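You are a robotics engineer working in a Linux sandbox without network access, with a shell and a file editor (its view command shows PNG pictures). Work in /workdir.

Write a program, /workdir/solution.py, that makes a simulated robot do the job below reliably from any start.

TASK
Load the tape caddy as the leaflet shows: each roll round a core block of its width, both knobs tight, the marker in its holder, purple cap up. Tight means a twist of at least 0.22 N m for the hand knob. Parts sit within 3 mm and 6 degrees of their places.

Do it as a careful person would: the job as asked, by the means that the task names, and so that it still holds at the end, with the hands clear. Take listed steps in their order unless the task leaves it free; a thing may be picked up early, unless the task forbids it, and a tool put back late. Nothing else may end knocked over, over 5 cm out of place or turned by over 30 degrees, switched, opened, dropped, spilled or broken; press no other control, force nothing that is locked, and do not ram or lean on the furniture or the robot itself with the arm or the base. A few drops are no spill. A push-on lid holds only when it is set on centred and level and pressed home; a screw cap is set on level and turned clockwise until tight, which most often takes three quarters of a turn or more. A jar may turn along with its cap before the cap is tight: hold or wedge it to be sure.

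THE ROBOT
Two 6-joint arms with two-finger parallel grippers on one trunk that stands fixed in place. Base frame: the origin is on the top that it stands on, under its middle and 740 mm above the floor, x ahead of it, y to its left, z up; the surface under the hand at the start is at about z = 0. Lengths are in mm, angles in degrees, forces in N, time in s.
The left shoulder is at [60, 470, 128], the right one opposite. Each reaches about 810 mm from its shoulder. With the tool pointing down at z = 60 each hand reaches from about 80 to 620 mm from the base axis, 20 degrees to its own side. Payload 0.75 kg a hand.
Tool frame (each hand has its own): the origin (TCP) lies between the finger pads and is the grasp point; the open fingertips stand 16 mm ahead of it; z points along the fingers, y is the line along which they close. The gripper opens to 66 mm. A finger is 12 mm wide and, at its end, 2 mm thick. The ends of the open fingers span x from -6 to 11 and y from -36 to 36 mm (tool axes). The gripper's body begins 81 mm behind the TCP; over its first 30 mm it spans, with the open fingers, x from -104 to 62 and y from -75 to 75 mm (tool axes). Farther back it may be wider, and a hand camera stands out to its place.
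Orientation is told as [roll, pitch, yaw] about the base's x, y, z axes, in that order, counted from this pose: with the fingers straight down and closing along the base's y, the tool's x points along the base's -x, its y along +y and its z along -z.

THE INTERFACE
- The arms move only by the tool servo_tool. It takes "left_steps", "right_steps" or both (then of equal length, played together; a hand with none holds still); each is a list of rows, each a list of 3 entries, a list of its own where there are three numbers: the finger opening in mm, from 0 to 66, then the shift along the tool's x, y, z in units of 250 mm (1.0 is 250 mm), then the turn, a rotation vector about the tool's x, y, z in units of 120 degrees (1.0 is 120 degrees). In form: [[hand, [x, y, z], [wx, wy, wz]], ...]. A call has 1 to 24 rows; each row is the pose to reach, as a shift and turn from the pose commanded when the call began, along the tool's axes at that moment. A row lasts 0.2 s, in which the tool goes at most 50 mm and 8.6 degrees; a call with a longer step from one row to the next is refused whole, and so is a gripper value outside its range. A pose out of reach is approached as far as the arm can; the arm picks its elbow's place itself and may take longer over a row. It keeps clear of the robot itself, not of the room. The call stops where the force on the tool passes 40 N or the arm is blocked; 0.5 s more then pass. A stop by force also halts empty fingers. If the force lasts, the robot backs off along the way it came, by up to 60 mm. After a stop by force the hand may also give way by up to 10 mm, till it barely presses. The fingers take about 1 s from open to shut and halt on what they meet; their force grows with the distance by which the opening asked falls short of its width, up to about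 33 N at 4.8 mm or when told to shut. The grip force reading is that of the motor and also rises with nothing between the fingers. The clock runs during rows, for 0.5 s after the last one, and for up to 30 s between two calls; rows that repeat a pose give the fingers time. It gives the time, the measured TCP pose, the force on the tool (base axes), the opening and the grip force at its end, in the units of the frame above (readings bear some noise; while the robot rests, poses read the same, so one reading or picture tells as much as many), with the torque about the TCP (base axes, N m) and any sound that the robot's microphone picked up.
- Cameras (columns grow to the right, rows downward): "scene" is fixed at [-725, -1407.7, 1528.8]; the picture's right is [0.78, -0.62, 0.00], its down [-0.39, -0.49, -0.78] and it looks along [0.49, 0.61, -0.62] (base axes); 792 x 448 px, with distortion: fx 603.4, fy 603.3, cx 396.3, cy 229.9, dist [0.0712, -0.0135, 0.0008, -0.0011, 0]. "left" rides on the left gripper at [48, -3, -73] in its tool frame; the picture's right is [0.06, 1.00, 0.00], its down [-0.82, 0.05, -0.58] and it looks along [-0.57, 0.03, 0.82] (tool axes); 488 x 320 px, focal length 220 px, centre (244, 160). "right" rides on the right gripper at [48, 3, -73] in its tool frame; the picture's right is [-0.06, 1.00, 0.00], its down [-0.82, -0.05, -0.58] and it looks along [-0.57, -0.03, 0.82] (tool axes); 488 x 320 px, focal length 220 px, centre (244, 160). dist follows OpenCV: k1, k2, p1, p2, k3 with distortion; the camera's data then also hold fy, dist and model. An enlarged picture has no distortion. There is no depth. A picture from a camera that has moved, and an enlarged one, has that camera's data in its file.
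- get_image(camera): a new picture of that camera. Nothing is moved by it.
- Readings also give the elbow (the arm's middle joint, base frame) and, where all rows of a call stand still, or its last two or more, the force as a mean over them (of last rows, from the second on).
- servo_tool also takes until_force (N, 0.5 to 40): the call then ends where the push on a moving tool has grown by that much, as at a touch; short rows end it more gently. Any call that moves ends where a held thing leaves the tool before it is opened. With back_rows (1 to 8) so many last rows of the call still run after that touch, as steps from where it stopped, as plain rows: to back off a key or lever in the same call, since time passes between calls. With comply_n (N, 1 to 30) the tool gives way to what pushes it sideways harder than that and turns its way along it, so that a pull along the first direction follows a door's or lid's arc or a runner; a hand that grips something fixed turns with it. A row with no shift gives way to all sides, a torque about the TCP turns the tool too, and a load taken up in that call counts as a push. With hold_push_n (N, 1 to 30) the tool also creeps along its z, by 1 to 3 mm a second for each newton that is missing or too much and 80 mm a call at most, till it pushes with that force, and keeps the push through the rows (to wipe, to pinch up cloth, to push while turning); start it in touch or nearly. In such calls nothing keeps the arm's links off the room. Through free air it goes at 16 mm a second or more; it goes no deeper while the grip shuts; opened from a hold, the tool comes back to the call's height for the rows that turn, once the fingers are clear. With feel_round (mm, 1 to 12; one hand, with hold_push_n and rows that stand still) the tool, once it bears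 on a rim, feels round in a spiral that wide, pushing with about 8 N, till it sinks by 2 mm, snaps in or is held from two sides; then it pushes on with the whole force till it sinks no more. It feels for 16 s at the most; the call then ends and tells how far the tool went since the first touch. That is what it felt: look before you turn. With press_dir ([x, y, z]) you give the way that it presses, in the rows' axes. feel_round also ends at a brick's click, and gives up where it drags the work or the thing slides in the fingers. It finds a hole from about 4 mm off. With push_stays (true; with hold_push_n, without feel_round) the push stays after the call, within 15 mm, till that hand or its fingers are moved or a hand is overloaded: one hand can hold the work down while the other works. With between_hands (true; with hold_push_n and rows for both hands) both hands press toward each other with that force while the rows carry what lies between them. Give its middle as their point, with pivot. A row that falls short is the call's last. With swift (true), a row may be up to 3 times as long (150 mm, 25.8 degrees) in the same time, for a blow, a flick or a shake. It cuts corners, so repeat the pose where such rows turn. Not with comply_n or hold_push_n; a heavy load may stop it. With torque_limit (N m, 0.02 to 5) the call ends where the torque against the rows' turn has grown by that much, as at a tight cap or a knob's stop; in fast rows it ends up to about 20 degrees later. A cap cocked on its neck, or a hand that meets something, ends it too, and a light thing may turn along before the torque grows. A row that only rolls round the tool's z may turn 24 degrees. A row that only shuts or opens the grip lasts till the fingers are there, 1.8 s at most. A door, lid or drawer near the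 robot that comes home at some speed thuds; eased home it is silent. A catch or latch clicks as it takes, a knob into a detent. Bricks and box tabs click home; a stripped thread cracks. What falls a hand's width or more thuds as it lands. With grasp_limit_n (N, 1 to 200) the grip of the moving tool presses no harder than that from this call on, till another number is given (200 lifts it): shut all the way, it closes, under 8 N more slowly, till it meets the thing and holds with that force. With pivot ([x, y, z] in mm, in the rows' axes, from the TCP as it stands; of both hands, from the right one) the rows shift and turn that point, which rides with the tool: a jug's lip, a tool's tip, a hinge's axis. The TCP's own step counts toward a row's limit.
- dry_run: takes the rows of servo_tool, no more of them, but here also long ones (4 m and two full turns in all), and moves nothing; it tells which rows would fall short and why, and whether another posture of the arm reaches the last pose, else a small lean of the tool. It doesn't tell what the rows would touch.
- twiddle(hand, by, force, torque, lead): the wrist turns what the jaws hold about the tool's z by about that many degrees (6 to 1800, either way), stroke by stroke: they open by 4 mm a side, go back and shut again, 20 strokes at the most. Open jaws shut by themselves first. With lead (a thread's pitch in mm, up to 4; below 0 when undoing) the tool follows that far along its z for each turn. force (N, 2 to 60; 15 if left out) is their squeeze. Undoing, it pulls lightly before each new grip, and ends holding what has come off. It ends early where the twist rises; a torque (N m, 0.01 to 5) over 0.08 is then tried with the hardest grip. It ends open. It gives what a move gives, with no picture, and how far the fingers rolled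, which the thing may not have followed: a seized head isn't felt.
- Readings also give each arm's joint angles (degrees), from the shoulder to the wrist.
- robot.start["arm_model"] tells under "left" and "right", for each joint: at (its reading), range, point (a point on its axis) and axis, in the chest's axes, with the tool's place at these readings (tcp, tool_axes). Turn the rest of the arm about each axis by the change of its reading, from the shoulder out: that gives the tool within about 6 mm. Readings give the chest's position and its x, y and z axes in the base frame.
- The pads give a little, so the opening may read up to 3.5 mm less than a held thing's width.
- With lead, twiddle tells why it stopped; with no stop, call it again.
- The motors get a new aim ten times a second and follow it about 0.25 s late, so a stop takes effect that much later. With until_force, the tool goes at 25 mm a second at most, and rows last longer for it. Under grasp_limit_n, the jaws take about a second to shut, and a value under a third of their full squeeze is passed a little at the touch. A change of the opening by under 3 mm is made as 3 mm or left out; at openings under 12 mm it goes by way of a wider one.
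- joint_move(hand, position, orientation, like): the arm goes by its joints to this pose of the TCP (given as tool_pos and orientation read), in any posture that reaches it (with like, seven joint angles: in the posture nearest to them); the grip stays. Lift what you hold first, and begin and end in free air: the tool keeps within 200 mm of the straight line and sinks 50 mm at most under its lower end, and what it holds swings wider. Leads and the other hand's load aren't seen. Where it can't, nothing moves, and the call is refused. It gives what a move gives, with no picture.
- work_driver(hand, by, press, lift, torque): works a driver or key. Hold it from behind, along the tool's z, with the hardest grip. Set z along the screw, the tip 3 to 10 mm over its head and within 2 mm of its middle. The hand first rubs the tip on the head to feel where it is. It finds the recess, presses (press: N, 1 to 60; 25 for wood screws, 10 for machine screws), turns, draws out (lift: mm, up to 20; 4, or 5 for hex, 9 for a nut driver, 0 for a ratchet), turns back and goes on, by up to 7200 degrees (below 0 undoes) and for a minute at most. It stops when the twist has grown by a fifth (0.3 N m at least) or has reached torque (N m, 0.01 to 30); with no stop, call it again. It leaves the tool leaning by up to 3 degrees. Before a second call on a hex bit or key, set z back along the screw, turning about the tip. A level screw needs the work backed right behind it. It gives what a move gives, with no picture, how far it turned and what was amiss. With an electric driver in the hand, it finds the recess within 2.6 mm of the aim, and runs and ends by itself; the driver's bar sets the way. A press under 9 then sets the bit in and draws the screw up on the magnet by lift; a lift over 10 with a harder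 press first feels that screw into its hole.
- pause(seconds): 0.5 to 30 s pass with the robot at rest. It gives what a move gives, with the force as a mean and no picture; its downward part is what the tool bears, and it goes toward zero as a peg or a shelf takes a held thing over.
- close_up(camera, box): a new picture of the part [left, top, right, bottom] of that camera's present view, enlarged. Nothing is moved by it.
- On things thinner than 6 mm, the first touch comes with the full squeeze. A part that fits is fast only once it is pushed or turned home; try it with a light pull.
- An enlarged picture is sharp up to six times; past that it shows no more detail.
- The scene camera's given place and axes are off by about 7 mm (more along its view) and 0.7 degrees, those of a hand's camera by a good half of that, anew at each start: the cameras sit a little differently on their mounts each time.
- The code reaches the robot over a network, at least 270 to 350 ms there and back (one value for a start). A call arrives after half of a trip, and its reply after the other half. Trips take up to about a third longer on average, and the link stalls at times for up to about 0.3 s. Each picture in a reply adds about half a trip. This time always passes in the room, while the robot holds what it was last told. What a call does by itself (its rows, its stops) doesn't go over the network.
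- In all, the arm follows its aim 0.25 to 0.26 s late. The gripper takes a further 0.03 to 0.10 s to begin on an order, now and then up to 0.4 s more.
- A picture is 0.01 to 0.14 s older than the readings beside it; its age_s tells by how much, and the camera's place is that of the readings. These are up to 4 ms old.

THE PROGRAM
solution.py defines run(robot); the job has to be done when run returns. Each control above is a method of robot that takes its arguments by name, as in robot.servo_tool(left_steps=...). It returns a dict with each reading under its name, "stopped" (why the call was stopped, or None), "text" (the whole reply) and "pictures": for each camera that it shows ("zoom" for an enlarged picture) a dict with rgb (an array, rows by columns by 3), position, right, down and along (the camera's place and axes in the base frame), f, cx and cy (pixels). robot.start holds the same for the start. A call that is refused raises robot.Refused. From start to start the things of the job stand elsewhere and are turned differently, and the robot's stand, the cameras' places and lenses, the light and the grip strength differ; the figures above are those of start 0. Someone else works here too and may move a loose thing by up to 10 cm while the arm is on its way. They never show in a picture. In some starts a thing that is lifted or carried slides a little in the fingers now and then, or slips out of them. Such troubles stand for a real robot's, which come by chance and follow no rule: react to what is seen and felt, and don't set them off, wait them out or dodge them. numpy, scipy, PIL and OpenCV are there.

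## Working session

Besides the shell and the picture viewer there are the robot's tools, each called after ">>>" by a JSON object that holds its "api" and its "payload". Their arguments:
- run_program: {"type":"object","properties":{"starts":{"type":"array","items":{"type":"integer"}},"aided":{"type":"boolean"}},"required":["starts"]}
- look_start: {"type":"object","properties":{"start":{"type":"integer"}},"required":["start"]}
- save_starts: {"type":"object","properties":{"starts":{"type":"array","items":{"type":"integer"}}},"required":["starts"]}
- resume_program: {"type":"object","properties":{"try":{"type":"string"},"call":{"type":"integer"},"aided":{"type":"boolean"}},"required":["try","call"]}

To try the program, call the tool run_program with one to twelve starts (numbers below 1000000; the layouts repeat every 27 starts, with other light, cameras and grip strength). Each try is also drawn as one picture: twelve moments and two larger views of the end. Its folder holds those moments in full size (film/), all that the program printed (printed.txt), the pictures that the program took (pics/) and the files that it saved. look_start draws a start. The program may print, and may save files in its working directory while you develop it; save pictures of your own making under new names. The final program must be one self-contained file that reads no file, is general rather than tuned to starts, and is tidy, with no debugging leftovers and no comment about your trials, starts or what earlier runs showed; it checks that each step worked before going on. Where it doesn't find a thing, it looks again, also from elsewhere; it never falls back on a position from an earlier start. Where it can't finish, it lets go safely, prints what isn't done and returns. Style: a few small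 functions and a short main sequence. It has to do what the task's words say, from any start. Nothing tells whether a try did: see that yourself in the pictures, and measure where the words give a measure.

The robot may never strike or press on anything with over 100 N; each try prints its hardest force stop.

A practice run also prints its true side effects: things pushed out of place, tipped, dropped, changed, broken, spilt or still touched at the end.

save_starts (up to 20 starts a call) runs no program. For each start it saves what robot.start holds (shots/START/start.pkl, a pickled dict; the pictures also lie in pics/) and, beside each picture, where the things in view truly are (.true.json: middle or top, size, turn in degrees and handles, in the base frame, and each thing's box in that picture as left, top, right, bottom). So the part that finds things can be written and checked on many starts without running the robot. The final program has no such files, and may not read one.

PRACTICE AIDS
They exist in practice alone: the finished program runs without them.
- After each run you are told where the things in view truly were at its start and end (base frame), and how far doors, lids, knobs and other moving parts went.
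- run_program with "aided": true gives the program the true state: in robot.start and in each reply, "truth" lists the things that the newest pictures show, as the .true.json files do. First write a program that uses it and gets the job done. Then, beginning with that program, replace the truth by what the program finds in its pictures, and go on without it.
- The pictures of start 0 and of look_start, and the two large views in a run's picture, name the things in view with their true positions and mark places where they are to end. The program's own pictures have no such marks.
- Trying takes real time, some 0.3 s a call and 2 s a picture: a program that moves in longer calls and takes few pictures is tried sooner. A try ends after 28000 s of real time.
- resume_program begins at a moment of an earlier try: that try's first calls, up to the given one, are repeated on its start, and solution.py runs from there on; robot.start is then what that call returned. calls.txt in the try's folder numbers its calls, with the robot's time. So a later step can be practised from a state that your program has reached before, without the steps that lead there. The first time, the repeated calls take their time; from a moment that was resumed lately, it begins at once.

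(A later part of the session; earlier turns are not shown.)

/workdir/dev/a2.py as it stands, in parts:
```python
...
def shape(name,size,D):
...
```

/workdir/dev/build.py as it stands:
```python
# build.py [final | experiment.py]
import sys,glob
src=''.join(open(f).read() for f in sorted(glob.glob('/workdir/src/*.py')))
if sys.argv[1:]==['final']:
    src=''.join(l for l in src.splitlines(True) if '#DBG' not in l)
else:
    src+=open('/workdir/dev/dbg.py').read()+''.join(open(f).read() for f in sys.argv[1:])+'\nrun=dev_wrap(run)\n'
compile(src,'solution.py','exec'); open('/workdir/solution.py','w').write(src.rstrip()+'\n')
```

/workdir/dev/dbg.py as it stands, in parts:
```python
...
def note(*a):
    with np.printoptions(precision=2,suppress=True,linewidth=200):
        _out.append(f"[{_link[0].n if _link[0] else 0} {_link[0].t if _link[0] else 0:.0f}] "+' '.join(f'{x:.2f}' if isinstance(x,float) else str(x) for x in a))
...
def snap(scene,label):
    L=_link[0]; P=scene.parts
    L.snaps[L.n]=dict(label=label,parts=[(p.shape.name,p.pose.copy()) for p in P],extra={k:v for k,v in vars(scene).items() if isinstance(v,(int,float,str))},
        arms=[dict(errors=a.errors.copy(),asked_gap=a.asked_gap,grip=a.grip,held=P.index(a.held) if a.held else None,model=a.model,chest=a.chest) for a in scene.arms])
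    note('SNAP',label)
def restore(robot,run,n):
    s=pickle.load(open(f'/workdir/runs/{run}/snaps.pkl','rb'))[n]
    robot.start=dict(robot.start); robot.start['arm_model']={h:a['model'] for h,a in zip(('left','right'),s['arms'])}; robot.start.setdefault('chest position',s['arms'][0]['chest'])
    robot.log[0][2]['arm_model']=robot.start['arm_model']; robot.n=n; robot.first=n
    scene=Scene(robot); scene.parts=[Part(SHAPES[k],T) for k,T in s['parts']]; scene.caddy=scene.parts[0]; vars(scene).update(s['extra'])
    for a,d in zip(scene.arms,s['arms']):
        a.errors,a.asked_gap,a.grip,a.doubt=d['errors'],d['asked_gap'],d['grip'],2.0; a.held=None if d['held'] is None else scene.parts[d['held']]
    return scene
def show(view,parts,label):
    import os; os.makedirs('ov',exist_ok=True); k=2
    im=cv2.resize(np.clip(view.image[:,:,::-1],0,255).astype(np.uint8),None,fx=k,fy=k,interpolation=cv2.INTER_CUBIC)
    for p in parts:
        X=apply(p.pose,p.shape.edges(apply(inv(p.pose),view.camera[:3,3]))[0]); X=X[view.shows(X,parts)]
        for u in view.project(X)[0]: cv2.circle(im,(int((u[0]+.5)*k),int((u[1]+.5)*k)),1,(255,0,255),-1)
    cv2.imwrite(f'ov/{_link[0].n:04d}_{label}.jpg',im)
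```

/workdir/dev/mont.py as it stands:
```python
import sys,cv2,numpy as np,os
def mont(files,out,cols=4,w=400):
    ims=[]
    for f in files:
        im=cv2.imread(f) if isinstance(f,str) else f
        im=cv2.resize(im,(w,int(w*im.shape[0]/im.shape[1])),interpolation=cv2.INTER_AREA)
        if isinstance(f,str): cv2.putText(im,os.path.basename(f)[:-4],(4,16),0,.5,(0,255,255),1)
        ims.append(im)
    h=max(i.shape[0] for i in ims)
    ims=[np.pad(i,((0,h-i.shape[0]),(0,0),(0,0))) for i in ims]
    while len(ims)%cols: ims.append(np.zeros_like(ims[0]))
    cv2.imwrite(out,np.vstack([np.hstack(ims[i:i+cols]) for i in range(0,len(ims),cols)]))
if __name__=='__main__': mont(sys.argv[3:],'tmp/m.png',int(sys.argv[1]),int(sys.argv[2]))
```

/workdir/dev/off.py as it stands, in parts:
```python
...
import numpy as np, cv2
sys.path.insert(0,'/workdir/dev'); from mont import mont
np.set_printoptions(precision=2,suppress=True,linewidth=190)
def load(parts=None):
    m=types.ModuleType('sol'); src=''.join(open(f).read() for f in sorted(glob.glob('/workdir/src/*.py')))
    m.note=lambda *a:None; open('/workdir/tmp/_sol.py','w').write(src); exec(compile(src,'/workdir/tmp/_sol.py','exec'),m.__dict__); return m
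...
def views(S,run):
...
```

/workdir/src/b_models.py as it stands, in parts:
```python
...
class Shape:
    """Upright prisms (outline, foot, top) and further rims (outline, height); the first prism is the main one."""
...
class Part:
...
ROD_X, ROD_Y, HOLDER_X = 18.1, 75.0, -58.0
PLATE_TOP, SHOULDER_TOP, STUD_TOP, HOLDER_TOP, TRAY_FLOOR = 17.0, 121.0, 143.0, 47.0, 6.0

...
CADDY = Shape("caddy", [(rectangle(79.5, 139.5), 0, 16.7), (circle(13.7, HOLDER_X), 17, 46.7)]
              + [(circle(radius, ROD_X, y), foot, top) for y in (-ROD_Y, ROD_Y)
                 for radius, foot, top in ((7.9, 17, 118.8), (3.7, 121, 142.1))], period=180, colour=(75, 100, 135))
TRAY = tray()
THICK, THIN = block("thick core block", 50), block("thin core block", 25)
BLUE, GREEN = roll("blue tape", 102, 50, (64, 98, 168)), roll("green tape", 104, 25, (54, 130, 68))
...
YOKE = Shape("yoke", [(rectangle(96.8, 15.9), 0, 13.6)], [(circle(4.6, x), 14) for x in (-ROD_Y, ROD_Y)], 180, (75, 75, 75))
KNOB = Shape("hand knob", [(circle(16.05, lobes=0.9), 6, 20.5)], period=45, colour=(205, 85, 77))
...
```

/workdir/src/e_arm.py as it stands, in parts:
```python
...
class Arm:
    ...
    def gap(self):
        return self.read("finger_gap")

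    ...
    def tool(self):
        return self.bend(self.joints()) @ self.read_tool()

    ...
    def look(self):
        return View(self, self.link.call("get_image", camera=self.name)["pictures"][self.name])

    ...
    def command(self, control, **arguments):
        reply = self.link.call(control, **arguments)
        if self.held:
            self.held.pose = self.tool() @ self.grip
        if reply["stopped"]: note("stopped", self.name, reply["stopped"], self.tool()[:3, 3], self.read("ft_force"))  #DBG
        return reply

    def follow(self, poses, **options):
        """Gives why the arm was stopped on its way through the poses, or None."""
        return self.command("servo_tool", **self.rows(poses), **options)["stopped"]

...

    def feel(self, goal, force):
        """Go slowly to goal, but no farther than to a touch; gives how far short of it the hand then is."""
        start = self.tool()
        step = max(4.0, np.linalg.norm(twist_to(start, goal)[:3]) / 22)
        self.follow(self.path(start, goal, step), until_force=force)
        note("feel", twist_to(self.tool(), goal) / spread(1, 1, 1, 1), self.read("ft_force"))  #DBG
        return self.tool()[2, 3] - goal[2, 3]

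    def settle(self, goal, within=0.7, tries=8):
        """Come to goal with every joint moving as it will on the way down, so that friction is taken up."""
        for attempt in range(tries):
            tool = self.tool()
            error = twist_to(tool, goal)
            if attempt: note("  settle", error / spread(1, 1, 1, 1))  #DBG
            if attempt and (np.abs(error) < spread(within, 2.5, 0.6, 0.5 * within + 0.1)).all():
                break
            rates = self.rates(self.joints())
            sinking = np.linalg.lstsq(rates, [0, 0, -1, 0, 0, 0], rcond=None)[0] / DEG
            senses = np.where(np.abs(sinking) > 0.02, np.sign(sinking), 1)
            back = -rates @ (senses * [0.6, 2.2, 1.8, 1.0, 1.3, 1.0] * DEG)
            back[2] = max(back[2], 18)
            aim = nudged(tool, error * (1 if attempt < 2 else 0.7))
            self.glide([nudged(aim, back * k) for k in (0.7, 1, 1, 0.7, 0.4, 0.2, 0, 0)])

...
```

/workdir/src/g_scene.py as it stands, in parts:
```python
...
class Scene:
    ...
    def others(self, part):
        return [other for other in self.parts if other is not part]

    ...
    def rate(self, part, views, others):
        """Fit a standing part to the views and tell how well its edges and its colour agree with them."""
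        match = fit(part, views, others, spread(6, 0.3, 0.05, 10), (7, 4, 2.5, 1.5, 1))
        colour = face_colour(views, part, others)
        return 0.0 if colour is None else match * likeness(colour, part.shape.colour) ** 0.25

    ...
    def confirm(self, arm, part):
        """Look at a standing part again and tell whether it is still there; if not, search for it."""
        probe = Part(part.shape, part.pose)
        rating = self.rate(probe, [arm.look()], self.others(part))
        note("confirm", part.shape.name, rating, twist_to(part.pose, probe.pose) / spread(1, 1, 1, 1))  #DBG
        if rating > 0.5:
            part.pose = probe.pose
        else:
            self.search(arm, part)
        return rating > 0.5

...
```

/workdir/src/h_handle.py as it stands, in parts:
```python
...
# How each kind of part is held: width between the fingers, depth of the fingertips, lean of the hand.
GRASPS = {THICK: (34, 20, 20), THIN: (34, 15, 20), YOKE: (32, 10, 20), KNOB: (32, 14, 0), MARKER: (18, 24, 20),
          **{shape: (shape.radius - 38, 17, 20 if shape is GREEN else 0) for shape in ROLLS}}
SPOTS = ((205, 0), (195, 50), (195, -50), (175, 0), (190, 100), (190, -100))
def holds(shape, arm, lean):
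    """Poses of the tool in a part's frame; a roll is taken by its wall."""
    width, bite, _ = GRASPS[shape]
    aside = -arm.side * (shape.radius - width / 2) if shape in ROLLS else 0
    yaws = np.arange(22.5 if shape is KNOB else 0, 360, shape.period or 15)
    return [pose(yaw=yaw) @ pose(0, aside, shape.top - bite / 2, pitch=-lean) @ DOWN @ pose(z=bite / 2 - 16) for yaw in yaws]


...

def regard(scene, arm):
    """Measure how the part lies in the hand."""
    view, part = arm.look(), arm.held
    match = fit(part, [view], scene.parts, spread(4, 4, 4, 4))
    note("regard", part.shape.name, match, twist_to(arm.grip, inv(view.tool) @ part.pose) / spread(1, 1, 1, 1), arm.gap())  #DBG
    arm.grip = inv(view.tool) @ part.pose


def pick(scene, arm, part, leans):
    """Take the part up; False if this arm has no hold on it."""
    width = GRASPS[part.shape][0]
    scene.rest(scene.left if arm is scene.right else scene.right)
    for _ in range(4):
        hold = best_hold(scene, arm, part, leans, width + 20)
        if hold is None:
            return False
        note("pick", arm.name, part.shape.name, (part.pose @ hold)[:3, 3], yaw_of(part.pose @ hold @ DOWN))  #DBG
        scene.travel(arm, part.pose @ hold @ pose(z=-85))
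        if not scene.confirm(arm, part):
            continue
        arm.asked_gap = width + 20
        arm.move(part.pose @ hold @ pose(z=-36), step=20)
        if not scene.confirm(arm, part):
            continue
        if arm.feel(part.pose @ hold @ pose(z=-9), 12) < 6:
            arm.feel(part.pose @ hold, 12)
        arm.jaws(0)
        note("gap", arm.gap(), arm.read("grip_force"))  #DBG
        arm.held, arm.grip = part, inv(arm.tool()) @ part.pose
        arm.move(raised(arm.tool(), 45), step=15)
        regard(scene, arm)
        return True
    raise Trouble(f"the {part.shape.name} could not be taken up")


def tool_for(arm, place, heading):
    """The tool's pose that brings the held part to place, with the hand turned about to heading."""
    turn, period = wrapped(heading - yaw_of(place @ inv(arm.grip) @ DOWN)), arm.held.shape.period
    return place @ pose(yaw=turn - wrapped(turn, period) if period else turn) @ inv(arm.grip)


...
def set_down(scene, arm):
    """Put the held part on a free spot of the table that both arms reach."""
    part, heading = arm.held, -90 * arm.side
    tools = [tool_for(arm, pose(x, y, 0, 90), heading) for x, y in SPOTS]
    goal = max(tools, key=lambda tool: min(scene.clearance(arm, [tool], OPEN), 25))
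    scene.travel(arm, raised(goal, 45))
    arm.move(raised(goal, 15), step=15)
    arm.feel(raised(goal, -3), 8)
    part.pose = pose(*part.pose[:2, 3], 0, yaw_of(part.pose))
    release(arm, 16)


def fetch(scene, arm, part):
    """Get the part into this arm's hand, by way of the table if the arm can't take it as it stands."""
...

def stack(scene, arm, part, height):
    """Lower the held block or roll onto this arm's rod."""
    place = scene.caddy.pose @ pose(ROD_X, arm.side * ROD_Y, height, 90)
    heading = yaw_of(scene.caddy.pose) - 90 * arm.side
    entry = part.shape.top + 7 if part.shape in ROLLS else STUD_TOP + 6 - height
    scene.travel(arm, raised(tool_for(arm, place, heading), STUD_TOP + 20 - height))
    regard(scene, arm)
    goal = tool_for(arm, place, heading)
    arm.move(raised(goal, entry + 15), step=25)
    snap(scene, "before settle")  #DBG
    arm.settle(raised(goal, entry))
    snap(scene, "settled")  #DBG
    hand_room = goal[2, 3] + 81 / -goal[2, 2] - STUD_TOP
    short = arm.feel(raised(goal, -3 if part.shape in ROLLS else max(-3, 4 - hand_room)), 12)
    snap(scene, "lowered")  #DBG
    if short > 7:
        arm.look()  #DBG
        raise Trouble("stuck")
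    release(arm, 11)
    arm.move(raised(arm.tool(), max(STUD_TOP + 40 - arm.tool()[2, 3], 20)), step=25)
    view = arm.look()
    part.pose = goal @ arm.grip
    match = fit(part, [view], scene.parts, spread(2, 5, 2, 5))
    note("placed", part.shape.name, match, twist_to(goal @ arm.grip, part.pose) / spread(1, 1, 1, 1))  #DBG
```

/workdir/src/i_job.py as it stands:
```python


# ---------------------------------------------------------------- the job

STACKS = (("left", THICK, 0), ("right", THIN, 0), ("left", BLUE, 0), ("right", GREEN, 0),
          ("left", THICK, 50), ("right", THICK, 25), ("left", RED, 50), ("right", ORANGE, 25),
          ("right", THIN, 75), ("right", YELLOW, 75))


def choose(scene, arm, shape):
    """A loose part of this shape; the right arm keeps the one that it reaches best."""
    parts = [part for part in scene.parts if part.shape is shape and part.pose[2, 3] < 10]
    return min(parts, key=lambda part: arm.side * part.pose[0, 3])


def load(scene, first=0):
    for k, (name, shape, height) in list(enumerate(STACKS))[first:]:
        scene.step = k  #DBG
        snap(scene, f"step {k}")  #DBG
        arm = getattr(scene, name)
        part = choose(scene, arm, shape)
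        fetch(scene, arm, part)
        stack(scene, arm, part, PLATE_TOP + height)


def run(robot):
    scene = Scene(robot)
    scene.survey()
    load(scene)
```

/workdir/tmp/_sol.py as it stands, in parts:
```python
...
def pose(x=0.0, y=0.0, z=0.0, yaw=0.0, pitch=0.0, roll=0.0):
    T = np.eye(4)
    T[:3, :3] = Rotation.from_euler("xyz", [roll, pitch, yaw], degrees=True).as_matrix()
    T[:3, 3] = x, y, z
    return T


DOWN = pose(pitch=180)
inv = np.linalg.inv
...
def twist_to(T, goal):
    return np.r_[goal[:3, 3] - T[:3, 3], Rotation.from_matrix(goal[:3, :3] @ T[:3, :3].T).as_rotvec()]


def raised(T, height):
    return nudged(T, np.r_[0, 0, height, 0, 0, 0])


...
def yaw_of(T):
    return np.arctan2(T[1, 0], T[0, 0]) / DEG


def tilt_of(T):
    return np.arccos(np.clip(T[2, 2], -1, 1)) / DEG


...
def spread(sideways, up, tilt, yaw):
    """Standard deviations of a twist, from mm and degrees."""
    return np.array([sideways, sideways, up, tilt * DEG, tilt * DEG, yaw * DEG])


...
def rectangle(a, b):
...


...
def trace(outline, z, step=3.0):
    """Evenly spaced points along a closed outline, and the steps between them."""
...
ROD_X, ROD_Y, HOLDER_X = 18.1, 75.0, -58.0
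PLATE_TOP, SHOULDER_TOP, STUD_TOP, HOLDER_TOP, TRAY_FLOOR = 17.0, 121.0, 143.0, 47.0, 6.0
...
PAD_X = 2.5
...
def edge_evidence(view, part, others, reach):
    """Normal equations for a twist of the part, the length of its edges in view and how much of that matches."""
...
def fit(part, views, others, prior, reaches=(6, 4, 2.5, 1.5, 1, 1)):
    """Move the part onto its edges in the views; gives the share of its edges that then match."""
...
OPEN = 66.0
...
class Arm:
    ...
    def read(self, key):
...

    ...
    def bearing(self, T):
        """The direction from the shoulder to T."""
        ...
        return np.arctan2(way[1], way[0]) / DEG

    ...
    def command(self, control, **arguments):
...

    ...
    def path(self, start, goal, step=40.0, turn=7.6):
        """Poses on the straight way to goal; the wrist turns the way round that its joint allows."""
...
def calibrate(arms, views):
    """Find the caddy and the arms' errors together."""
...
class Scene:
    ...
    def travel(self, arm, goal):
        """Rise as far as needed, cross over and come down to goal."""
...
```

View /workdir/tmp/m.png

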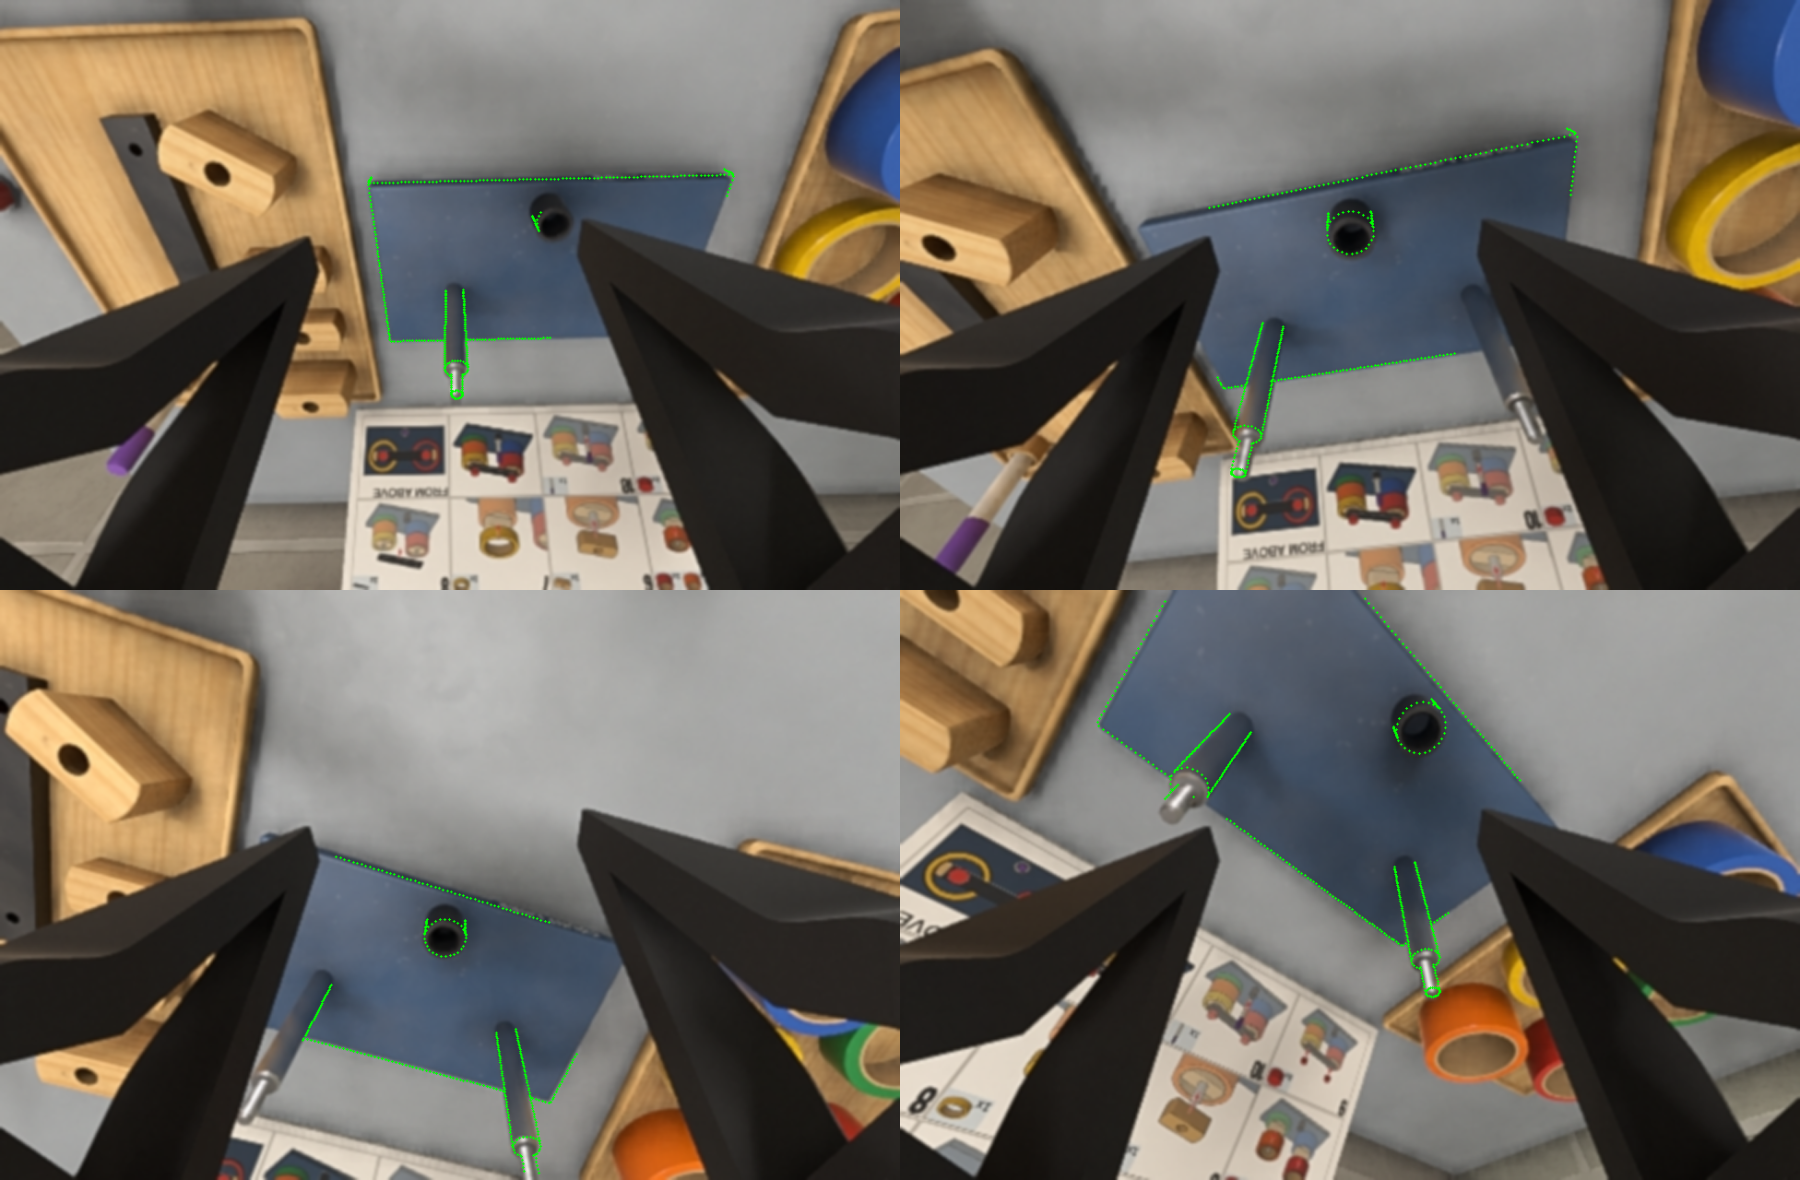

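```bash
cd /workdir && python3 - <<'EOF'
s=open('src/b_models.py').read()
s=s.replace('''((7.9, 17, 118.8), (3.7, 121, 142.1))], period=180, colour=(75, 100, 135))''','''((7.9, 17, 118.8), (3.7, 121, 142.1))],
              [(rectangle(79.5, 139.5), 3.5)], 180, (75, 100, 135))''').replace('= 17.0, 121.0','= 18.0, 121.0')
open('src/b_models.py','w').write(s)
EOF
cat > dev/c7.py <<'EOF'
import sys,time; sys.path.insert(0,'/workdir/dev')
from off import *
S=load()
for run in sys.argv[1:]:
    log,arms,V=views(S,run); A=list(arms.values()); C=V[:8]+V[15:23]
    caddy=S.calibrate(A,C)
    for a in A: print(a.name,a.errors[:8]/S.DEG,a.errors[8:11],a.errors[11:]/S.DEG)
    out=[]
    for z in (0,1,2,3,4,5,6):
        sh=S.Shape('x',S.CADDY.prisms[:1]); sh.points,sh.steps=S.trace(S.rectangle(79.5,139.5),z); sh.prisms=[]
        e=np.array([S.edge_evidence(v,S.Part(sh,caddy.pose),[],1.5)[2:] for v in C]).sum(0); out.append(e[1]/e[0])
    print(np.array(out), np.array([(lambda e:e[3]/e[2])(S.edge_evidence(v,caddy,[],1)) for v in C]))
EOF
python3 dev/c7.py runs/008_start12 runs/008_start2 runs/008_start7 runs/008_start10
```

```text
left [ 0.66  0.5  -0.16 -1.99 -0.48  4.19 -0.1  -0.03] [ 4.92  0.38 -1.09] [-0.14 -0.32 -0.17]
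right [-0.01 -0.17  0.17  0.26 -0.61 -1.36  0.24  0.01] [ 2.51 -0.94 -0.31] [-0.06 -0.08 -0.03]
[0.73 0.84 0.89 0.88 0.85 0.81 0.78] [0.94 0.88 0.89 0.9  0.9  0.92 0.94 0.94 0.91 0.86 0.83 0.77 0.81 0.93 0.91 0.87]
left [-0.71  0.14  0.16  2.93  0.38 -6.05  0.05 -0.  ] [-1.08 -0.57  4.12] [-0.09 -0.48  0.25]
right [-0.86 -0.36  0.47  0.53  1.88 -1.83  0.34 -0.02] [ 0.1  -1.64  3.4 ] [-0.02  0.26 -0.05]
[0.8  0.88 0.89 0.88 0.9  0.87 0.81] [0.91 0.86 0.9  0.85 0.9  0.9  0.88 0.88 0.91 0.84 0.79 0.89 0.87 0.83 0.9  0.93]
left [-1.64  0.05  0.16  3.47  1.9   0.35  0.04 -0.04] [ 3.07 -0.69  2.84] [ 0.32 -0.06  0.01]
right [ 0.71 -0.25  0.31 -1.36 -0.62 -0.48  0.07 -0.02] [-4.   -1.8   0.77] [-0.22 -0.29  0.02]
[0.89 0.92 0.92 0.91 0.89 0.84 0.76] [0.93 0.81 0.89 0.89 0.92 0.9  0.95 0.91 0.89 0.85 0.88 0.92 0.85 0.88 0.91 0.95]
left [-0.25  0.65 -0.44 -0.41  1.2  -1.39 -0.08 -0.03] [-3.5  -1.75  0.59] [-0.79 -0.18  0.07]
right [ 0.29 -0.29  0.47 -0.02 -1.19  2.25  0.27  0.01] [-4.13 -6.2   3.7 ] [-0.11  0.05  0.16]
[0.76 0.85 0.84 0.78 0.76 0.75 0.71] [0.97 0.9  0.9  0.96 0.89 0.93 0.94 0.93 0.86 0.84 0.71 0.77 0.74 0.79 0.89 0.85]
```

```bash
cd /workdir && python3 - <<'EOF'
s=open('src/b_models.py').read()
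s=s.replace('(rectangle(79.5, 139.5), 3.5)','(rectangle(79.5, 139.5), 2.5)')
open('src/b_models.py','w').write(s)

s=open('src/e_arm.py').read()
a=s.index('    def feel('); b=s.index('    def settle(')
s=s[:a]+'''    def feel(self, goal, force=12.0, within=1.5):
        """Go slowly down to goal, but no farther than to a touch; gives how far above it the hand then is."""
        for _ in range(3):
            start = self.tool()
            step = max(4.0, np.linalg.norm(twist_to(start, goal)[:3]) / 22)
            stopped = self.follow(self.path(start, goal, step), until_force=force)
            note("feel", twist_to(self.tool(), goal) / spread(1, 1, 1, 1), self.read("ft_force"))  #DBG
            if stopped or self.tool()[2, 3] < goal[2, 3] + within:
                break
        return self.tool()[2, 3] - goal[2, 3]

'''+s[b:]
s=s.replace('note("stopped", self.name, reply["stopped"], self','note("stopped", self.name, reply["stopped"][:110].replace("the force on the tool changed by as much as was asked; the commanded pose now lies","TOUCH"), self')
open('src/e_arm.py','w').write(s)

s=open('src/h_handle.py').read()
s=s.replace('20 if shape is GREEN','26 if shape is GREEN').replace('YOKE: (32, 10, 20)','YOKE: (32, 10, 15)')
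s=s.replace('''    yaws = np.arange(22.5 if shape is KNOB else 0, 360, shape.period or 15)
    return [pose(yaw=yaw) @ pose(0, aside, shape.top - bite / 2, pitch=-lean) @ DOWN @ pose(z=bite / 2 - 16) for yaw in yaws]
''','''    pads = pose(-38 if shape is YOKE else 0, aside, shape.top - bite / 2, pitch=-lean) @ DOWN @ pose(z=bite / 2 - 16)
    return [pose(yaw=yaw) @ pads for yaw in np.arange(22.5 if shape is KNOB else 0, 360, shape.period or 15)]
''')
a=s.index('def regard('); b=s.index('def pick(')
s=s[:a]+'''def best_fit(part, views, others, prior, starts):
    """Fit the part from the first start, or from another one that matches clearly better."""
    tries = [Part(part.shape, T) for T in starts]
    matches = [fit(probe, views, others, prior) for probe in tries]
    best = np.argmax(matches) if max(matches) > matches[0] + 0.04 else 0
    part.pose = tries[best].pose
    return matches[best]


def regard(scene, arm):
    """Measure how the part lies in the hand."""
    view, part = arm.look(), arm.held
    slips = [pose(*(way * axis)) for way in (-3, 3) for axis in np.eye(3)] + [pose(pitch=-7), pose(pitch=7)]
    for _ in range(3):
        starts = [view.tool @ slip @ inv(view.tool) @ part.pose for slip in [np.eye(4)] + slips]
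        match = best_fit(part, [view], scene.others(part), spread(4, 4, 4, 4), starts)
        if match > 0.75:
            break
    note("regard", part.shape.name, match, twist_to(arm.grip, inv(view.tool) @ part.pose) / spread(1, 1, 1, 1), arm.gap())  #DBG
    show(view, [part], "regard")  #DBG
    arm.grip = inv(view.tool) @ part.pose


'''+s[b:]
s=s.replace('''        if arm.feel(part.pose @ hold @ pose(z=-9), 12) < 6:
            arm.feel(part.pose @ hold, 12)
''','''        if arm.feel(part.pose @ hold @ pose(z=-9), within=4) < 6:
            arm.feel(part.pose @ hold)
''')
s=s.replace("arm.feel(raised(goal, -3), 8)","arm.feel(raised(goal, -3), 10, 4.5)").replace("max(-3, 4 - hand_room)), 12)","max(-3, 4 - hand_room)), within=4.5)").replace("if short > 7:","if short > 14:")
s=s.replace('''    note("placed",''','''    show(view, [part, scene.caddy], "placed")  #DBG
    note("placed",''')
open('src/h_handle.py','w').write(s)
s=open('src/g_scene.py').read()
s=s.replace('''        rating = self.rate(probe, [arm.look()], self.others(part))
''','''        view = arm.look()
        rating = self.rate(probe, [view], self.others(part))
        show(view, [probe], "confirm")  #DBG
''')
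open('src/g_scene.py','w').write(s)
s=open('src/i_job.py').read()
s=s.replace('''        stack(scene, arm, part, PLATE_TOP + height)
''','''        stack(scene, arm, part, PLATE_TOP + height)
    snap(scene, "stacked")  #DBG
    yoke = choose(scene, scene.right, YOKE)
    fetch(scene, scene.right, yoke)
    snap(scene, "yoke held")  #DBG
    stack(scene, scene.right, yoke, SHOULDER_TOP, 0)
    snap(scene, "yoke on")  #DBG
''')
open('src/i_job.py','w').write(s)
s=open('src/h_handle.py').read()
s=s.replace("def stack(scene, arm, part, height):","def stack(scene, arm, part, height, aside=ROD_Y):").replace("arm.side * ROD_Y, height","arm.side * aside, height")
open('src/h_handle.py','w').write(s)
EOF
cat > dev/lg.sh <<'EOF'
#!/bin/bash
# lg.sh run [from-pattern] : condensed log
sed -n "/${2:-caddy \[}/,\$p" /workdir/runs/$1/out.txt | grep -v -E '^\[[0-9 ]*\] (found|SNAP (bef|sett|low)|confirm .* 0\.[789][0-9] |gap )' | sed -E 's/ +/ /g; s/\[ /[/g' | cut -c1-160
EOF
chmod +x dev/lg.sh; python3 dev/build.py
```

```text
(no output)
```

>>> {"api": "run_program", "payload": {"starts": [0,2], "aided": true}}

```text
start 0: the program ran to its end; ended at 772 s after 464 calls; force stops 0; side effects: none; picture: runs/011_start0/film.png
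truly, at the start (base frame, mm): caddy base middle [378.0, 0.0, 72.0], turned -90.0 degrees; thick core block middle [382.0, -480.0, 25.0], turned 97.0 degrees; blue court tape middle [263.0, 240.0, 31.0], turned -90.0 degrees; thin core block middle [446.0, -235.0, 19.0], turned -90.0 degrees; green court tape middle [320.0, 360.0, 19.0], turned -90.0 degrees; thick core block middle [310.0, -235.0, 31.0], turned -90.0 degrees; red court tape middle [453.0, 360.0, 31.0], turned -90.0 degrees; thick core block middle [514.0, -235.0, 31.0], turned -90.0 degrees; orange court tape middle [493.0, 240.0, 31.0], turned -90.0 degrees; thin core block middle [378.0, -235.0, 19.0], turned -90.0 degrees; yellow court tape middle [378.0, 240.0, 19.0], turned -90.0 degrees; carrying yoke middle [366.0, -318.0, 13.0], turned -4.0 degrees; chalk marker middle [508.0, -380.0, 65.0], turned -90.0 degrees; hand knob middle [155.0, -257.0, 11.0], turned 79.0 degrees; parts tray middle [378.0, -300.0, 13.0], turned -90.0 degrees; parts tray middle [378.0, 300.0, 8.0], turned -90.0 degrees
truly, at the end (base frame, mm): caddy base middle [378.0, 0.0, 72.0], turned -90.0 degrees; thick core block middle [396.0, 74.0, 93.0], turned -91.0 degrees; blue court tape middle [398.0, 75.0, 43.0], turned -124.0 degrees; green court tape middle [396.0, -75.0, 31.0], turned -139.0 degrees; red court tape middle [396.0, 74.0, 93.0], turned -149.0 degrees; orange court tape middle [397.0, -74.0, 68.0], turned -135.0 degrees; yellow court tape middle [397.0, -74.0, 106.0], turned -92.0 degrees; carrying yoke middle [397.0, 1.0, 128.0], turned 90.0 degrees; chalk marker middle [508.0, -380.0, 65.0], turned -90.0 degrees; hand knob middle [155.0, -257.0, 11.0], turned 79.0 degrees; parts tray middle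 [378.0, 300.0, 8.0], turned -90.0 degrees; caddy leaflet middle [681.0, 8.0, 133.0], turned -91.0 degrees; parts tray middle [378.0, -300.0, 13.0], turned -90.0 degrees

start 2: the program ran to its end; ended at 747 s after 446 calls; force stops 0; side effects: none; picture: runs/011_start2/film.png
truly, at the start (base frame, mm): caddy base middle [390.0, -11.0, 72.0], turned -90.0 degrees; thick core block middle [141.0, -246.0, 25.0], turned 66.0 degrees; blue court tape middle [256.0, 245.0, 31.0], turned -93.0 degrees; thin core block middle [446.0, -235.0, 19.0], turned -90.0 degrees; green court tape middle [319.0, 361.0, 19.0], turned -93.0 degrees; thick core block middle [310.0, -235.0, 31.0], turned -90.0 degrees; red court tape middle [452.0, 354.0, 31.0], turned -93.0 degrees; thick core block middle [514.0, -235.0, 31.0], turned -90.0 degrees; orange court tape middle [486.0, 232.0, 31.0], turned -93.0 degrees; thin core block middle [378.0, -235.0, 19.0], turned -90.0 degrees; yellow court tape middle [371.0, 239.0, 19.0], turned -93.0 degrees; carrying yoke middle [311.0, -327.0, 13.0], turned 177.0 degrees; chalk marker middle [508.0, -380.0, 65.0], turned -90.0 degrees; hand knob middle [213.0, -446.0, 11.0], turned -47.0 degrees; hand knob middle [155.0, -375.0, 11.0], turned -100.0 degrees; parts tray middle [378.0, -300.0, 13.0], turned -90.0 degrees
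truly, at the end (base frame, mm): caddy base middle [390.0, -11.0, 72.0], turned -90.0 degrees; blue court tape middle [409.0, 64.0, 43.0], turned -117.0 degrees; green court tape middle [408.0, -85.0, 31.0], turned -140.0 degrees; thick core block middle [408.0, 64.0, 93.0], turned -91.0 degrees; red court tape middle [407.0, 63.0, 93.0], turned -149.0 degrees; orange court tape middle [408.0, -85.0, 68.0], turned -141.0 degrees; yellow court tape middle [408.0, -85.0, 106.0], turned -107.0 degrees; carrying yoke middle [408.0, -10.0, 128.0], turned -90.0 degrees; chalk marker middle [508.0, -380.0, 65.0], turned -90.0 degrees; hand knob middle [213.0, -446.0, 11.0], turned -47.0 degrees; hand knob middle [155.0, -375.0, 11.0], turned -100.0 degrees; parts tray middle [374.0, 298.0, 8.0], turned -93.0 degrees; caddy leaflet middle [678.0, 0.0, 133.0], turned -90.0 degrees; parts tray middle [378.0, -300.0, 13.0], turned -90.0 degrees
```

```bash
cd /workdir && for r in 011_start0 011_start2; do grep -E 'regard|placed|stopped' runs/$r/out.txt | sed -E 's/ +/ /g; s/\[ /[/g' | grep -E 'green|yellow|stopped' | cut -c1-140; dev/lg.sh $r stacked; done; ls runs/011_start0/ov | tail -6; python3 dev/mont.py 3 640 $(ls runs/011_start0/ov/* | tail -6)
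```

```text
[81 143] stopped right stopped in row 6 (right hand): the force on the tool changed by as much as was asked; the commanded pose now l [205.2
[185 313] regard green tape 0.96 [1.89 -0.28 -0.42 0.08 -0.61 0. ] 13.60
[207 347] regard green tape 0.88 [3.72 -0.24 -2.83 0.08 -0.35 -0.03] 14.70
[211 353] regard green tape 0.93 [0.6 0.49 -0.18 -0.17 0.63 0.03] 14.70
[219 369] placed green tape 0.93 [-0.27 0.2 -0.75 0.1 -0.23 0. ]
[235 398] stopped right stopped in row 6 (right hand): the force on the tool changed by as much as was asked; the commanded pose now l [205.
[405 673] regard yellow tape 0.94 [1.68 0.79 -0.68 -0.16 -0.8 0.01] 12.50
[426 709] regard yellow tape 0.96 [3.72 1.41 -0.74 0.53 -0.24 0.02] 13.20
[430 714] regard yellow tape 0.97 [0.56 0.2 0.01 -0.03 0.22 0. ] 13.20
[438 728] placed yellow tape 0.95 [-0.35 0.92 0.78 1. 1.19 0. ]
[438 728] SNAP stacked
[440 728] pick right yoke [319.94 -316.92 24.92] -4.05
[446 739] feel [-0.35 0.39 -0.2 0.02 -0.05 -0.17] [0.0, 1.0, 2.6]
[447 741] feel [-0.18 -0.07 1.29 0.13 -0.14 -0.13] [-0.3, 0.2, 2.1]
[450 744] regard yoke 0.95 [-0.08 0.12 -0.43 0.39 -0.55 0.11] 31.00
[450 744] SNAP yoke held
[453 750] regard yoke 0.92 [-0.16 0.06 0.14 -0.97 -0.07 0.17] 31.00
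[455 755] settle [-1.65 1.88 -10.42 -1. 0.83 0.29]
[456 757] settle [0.47 -0.72 -0.01 -0.01 0.13 0.09]
[457 759] settle [0.1 1.79 0.73 0.17 -0.17 0.01]
[458 762] settle [1.54 -0.71 -0.53 -0.02 0.12 -0.21]
[459 764] settle [-0.35 -0.23 -0.92 -0.02 0.03 -0.04]
[460 767] feel [0.25 -1.09 -2.52 -0.25 0.01 -0.15] [0.9, -0.3, 10.8]
[464 771] placed yoke 0.90 [0.27 0.2 -0.06 -0.12 0.3 -0.04]
[464 771] SNAP yoke on
[178 309] regard green tape 0.89 [2.59 -0.94 -0.88 -1.19 -0.89 -0.02] 13.90
[198 342] regard green tape 0.88 [2.09 -0.3 -1.25 0.29 -0.23 -0.13] 14.90
[202 348] regard green tape 0.83 [0.33 0.43 -0.42 -0.16 0.46 0.08] 14.90
[210 364] placed green tape 0.93 [-0.07 1.03 -0.09 0.28 -0.08 0. ]
[323 546] stopped left stopped in row 2 (left hand): the force on the tool changed by as much as was asked; the commanded pose now li [160.9
[347 588] stopped right stopped in row 15 (right hand): the force on the tool changed by as much as was asked; the commanded pose now [359.1
[390 653] regard yellow tape 0.92 [3.34 -0.34 -0.61 -0.41 -0.42 -0.01] 13.20
[393 660] stopped left stopped in row 6 (left hand): the force on the tool changed by as much as was asked; the commanded pose now li [161.5
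[409 685] regard yellow tape 0.95 [4.08 0.18 -0.13 0.34 0.03 0.01] 12.90
[413 691] regard yellow tape 0.94 [0.04 -0.35 -0.04 0.03 0.07 0. ] 12.90
[421 706] placed yellow tape 0.96 [0.18 1.22 0.75 0.95 0.82 -0. ]
[421 706] SNAP stacked
[423 706] pick right yoke [263.09 -327.36 25.02] -3.36
[429 717] feel [0.46 -0.03 -0.04 0.15 0.31 -0.08] [-0.5, 0.3, 2.5]
[430 719] feel [-0.07 2.17 1.04 0.19 -0.4 0.26] [-1.0, 0.5, 2.3]
[433 722] regard yoke 0.94 [-0.39 -1.82 -0.4 -0.16 -0.28 -0.6 ] 31.40
[433 722] SNAP yoke held
[436 728] regard yoke 0.94 [0.03 0.11 -0.22 -0.23 0.06 0.06] 31.40
[438 732] settle [-4.08 0.57 5.64 0.42 -0.26 0.08]
[439 735] settle [4.25 -0.65 -1.97 -0.34 0.07 0.08]
[440 737] settle [1.63 -0.55 -4.84 -0.25 0.35 -0.25]
[441 740] settle [-0.53 -0.26 -0.1 -0.16 -0.04 0.04]
[442 742] feel [0.09 -0.49 -2.61 -0.07 0.04 0.02] [1.1, 0.4, 7.9]
[446 747] placed yoke 0.93 [0.23 0.67 -0.23 -0.3 0.37 -0.43]
[446 747] SNAP yoke on
0438_placed.jpg
0443_confirm.jpg
0445_confirm.jpg
0450_regard.jpg
0453_regard.jpg
0464_placed.jpg
```

View /workdir/tmp/m.png

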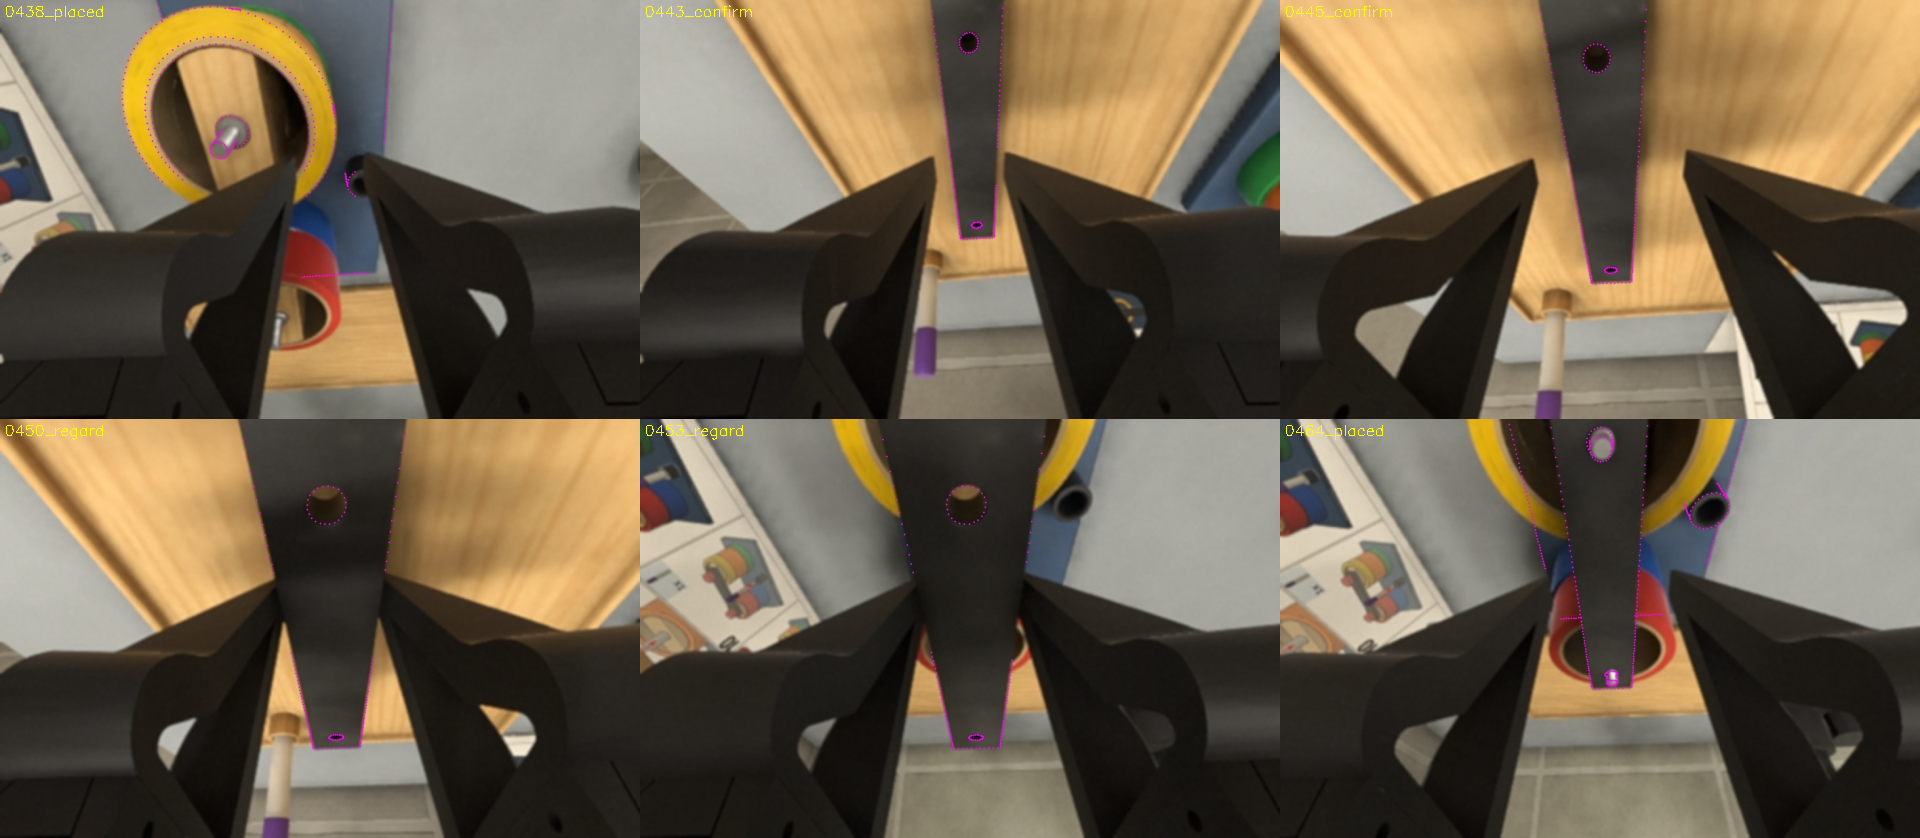

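```bash
cd /workdir && python3 - <<'EOF'
s=open('src/h_handle.py').read()
s=s.replace("pads = pose(-38 if shape is YOKE else 0, aside,","pads = pose({YOKE: -38, KNOB: 0}.get(shape, PAD_X), aside,")
s=s.replace('''        scene.travel(arm, part.pose @ hold @ pose(z=-85))
''','''        arm.asked_gap = OPEN
        scene.travel(arm, part.pose @ hold @ pose(z=-85))
''')
open('src/h_handle.py','w').write(s)
EOF
cat > dev/e6.py <<'EOF'
def brief(r): return ' | '.join(l for l in r['text'].split('\n') if not l.startswith(('left_','chest','right_')))
def run(robot):
    scene=restore(robot,'011_start0',464); arm=scene.right
    knob=choose(scene,arm,KNOB); fetch(scene,arm,knob)
    place=scene.caddy.pose@pose(ROD_X,arm.side*ROD_Y,STUD_TOP); heading=arm.bearing(place)
    scene.travel(arm,raised(tool_for(arm,place,heading),20)); regard(scene,arm); note('grip',arm.grip[:3,3],tilt_of(DOWN@arm.grip))
    goal=tool_for(arm,place,heading); arm.settle(raised(goal,5)); snap(scene,'knob settled')
    arm.feel(raised(goal,-12),8,20); note('knob',arm.held.pose[:3,3]-place[:3,3]); snap(scene,'knob down'); regard(scene,arm)
    for k in range(3):
        r=arm.command('twiddle',hand=arm.name,by=1080,lead=1.25,torque=0.35); note(brief(r)); note(arm.tool()[:3,3]-place[:3,3],yaw_of(arm.tool()@DOWN),arm.gap(),arm.read('ft_torque'))
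        arm.held=None; v=arm.look(); show(v,[knob],'tw'); snap(scene,'twiddled')
EOF
python3 dev/build.py dev/e6.py
```

```text
(no output)
```

>>> {"api": "resume_program", "payload": {"try": "011_start0", "call": 464, "aided": true}}

```text
start 0: the program ran to its end; ended at 995 s after 29 calls; force stops 0; side effects: caddy knob is still touched; picture: runs/012_start0/film.png
truly, at the start (base frame, mm): caddy base middle [378.0, 0.0, 72.0], turned -90.0 degrees; thick core block middle [382.0, -480.0, 25.0], turned 97.0 degrees; blue court tape middle [263.0, 240.0, 31.0], turned -90.0 degrees; thin core block middle [446.0, -235.0, 19.0], turned -90.0 degrees; green court tape middle [320.0, 360.0, 19.0], turned -90.0 degrees; thick core block middle [310.0, -235.0, 31.0], turned -90.0 degrees; red court tape middle [453.0, 360.0, 31.0], turned -90.0 degrees; thick core block middle [514.0, -235.0, 31.0], turned -90.0 degrees; orange court tape middle [493.0, 240.0, 31.0], turned -90.0 degrees; thin core block middle [378.0, -235.0, 19.0], turned -90.0 degrees; yellow court tape middle [378.0, 240.0, 19.0], turned -90.0 degrees; carrying yoke middle [366.0, -318.0, 13.0], turned -4.0 degrees; chalk marker middle [508.0, -380.0, 65.0], turned -90.0 degrees; hand knob middle [155.0, -257.0, 11.0], turned 79.0 degrees; parts tray middle [378.0, -300.0, 13.0], turned -90.0 degrees; parts tray middle [378.0, 300.0, 8.0], turned -90.0 degrees
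truly, at the end (base frame, mm): caddy base middle [378.0, 0.0, 72.0], turned -90.0 degrees; thick core block middle [396.0, 74.0, 93.0], turned -91.0 degrees; blue court tape middle [398.0, 74.0, 43.0], turned -124.0 degrees; thin core block middle [396.0, -74.0, 31.0], turned -89.0 degrees; green court tape middle [396.0, -75.0, 31.0], turned -139.0 degrees; red court tape middle [396.0, 74.0, 93.0], turned -149.0 degrees; orange court tape middle [397.0, -74.0, 68.0], turned -135.0 degrees; yellow court tape middle [397.0, -74.0, 106.0], turned -92.0 degrees; carrying yoke middle [396.0, 0.0, 128.0], turned 90.0 degrees; chalk marker middle [508.0, -380.0, 65.0], turned -90.0 degrees; hand knob middle [396.0, -75.0, 152.0], turned -10.0 degrees; parts tray middle [378.0, 300.0, 8.0], turned -90.0 degrees; parts tray middle [378.0, -300.0, 13.0], turned -90.0 degrees; caddy leaflet middle [681.0, 8.0, 133.0], turned -91.0 degrees
```

```bash
cd /workdir && sed -E 's/ +/ /g; s/\[ /[/g' runs/012_start0/out.txt | cut -c1-500; python3 dev/mont.py 3 640 $(ls runs/012_start0/ov/* | tail -9); tail -5 runs/012_start0/calls.txt
```

```text
[466 771] pick right hand knob [150.61 -257.95 22.25] 55.21
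[469 776] confirm hand knob 0.88 [-0.63 1.13 0.14 0. -0. 0.79]
[471 778] confirm hand knob 0.84 [-0.53 -0.01 0.22 0. -0. -0.27]
[472 781] feel [0.37 0.55 -0.8 -0.11 -0.23 -0.35] [-0.3, -0.1, 2.4]
[473 782] feel [0.58 -0.01 -0.4 -0.03 -0.28 -0.35] [0.9, 0.8, 2.9]
[474 784] gap 30.60 32.70
[476 786] regard hand knob 0.86 [2.07 0.48 -2.48 -0.06 3.14 0.45] 30.60
[479 791] regard hand knob 0.82 [-1. 0.73 0.49 -0.62 -1.58 0.19] 30.60
[479 791] grip [0.62 0.85 20.21] 1.60
[480 794] settle [-4.74 0.72 4.35 0.55 -0.08 0. ]
[481 796] settle [2.86 -0.83 -8.07 -0.74 0.49 -0.39]
[482 799] settle [-3.51 1.12 4.74 0.51 -0.16 0.4 ]
[483 801] settle [3. 0.48 -6.2 -0.73 0.26 -0.4 ]
[484 804] settle [0.61 -0.71 -1.91 -0.22 0.17 0.2 ]
[485 806] settle [0.4 -0.3 -2.44 0.05 0.04 -0.1 ]
[485 806] SNAP knob settled
[486 808] stopped right stopped in row 4 (right hand): the force on the tool changed by as much as was asked; the commanded pose now l [391.86 -76.69 163.08] [-5.1, -5.2, -3.3]
[486 808] feel [1.13 0.03 -11.86 0.1 -0.09 -0.11] [-5.1, -5.2, -3.3]
[486 808] knob [-1.16 -0.06 -0.14]
[486 808] SNAP knob down
[487 808] regard hand knob 0.86 [1.11 -0.04 -1.06 -0.59 1.9 -0.67] 30.60
[488 871] t: 870.8 | fingers rolled: 527.0 | strokes: 7
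[488 871] [0.42 1.85 14.26] -102.79 48.00 [-0.09, 0.11, 0.01]
[489 871] SNAP twiddled
[490 937] t: 937.3 | fingers rolled: 413.0 | strokes: 7
[490 937] [-0.1 -1.45 13.43] -101.59 48.40 [-0.03, 0.03, 0.03]
[491 937] SNAP twiddled
[492 994] stopped right the arm has no room for the strokes [392.75 -77.67 164.65] [2.4, 3.0, 3.6]
[492 994] t: 994.3 | fingers rolled: 256.0 | strokes: 6 | stopped: the arm has no room for the strokes
[492 994] [0.43 -1.18 21.65] -73.09 31.70 [0.08, -0.05, 0.03]
[493 994] SNAP twiddled
489 871.1 s get_image
490 937.3 s twiddle
491 937.6 s get_image
492 994.3 s twiddle
493 994.6 s get_image
```

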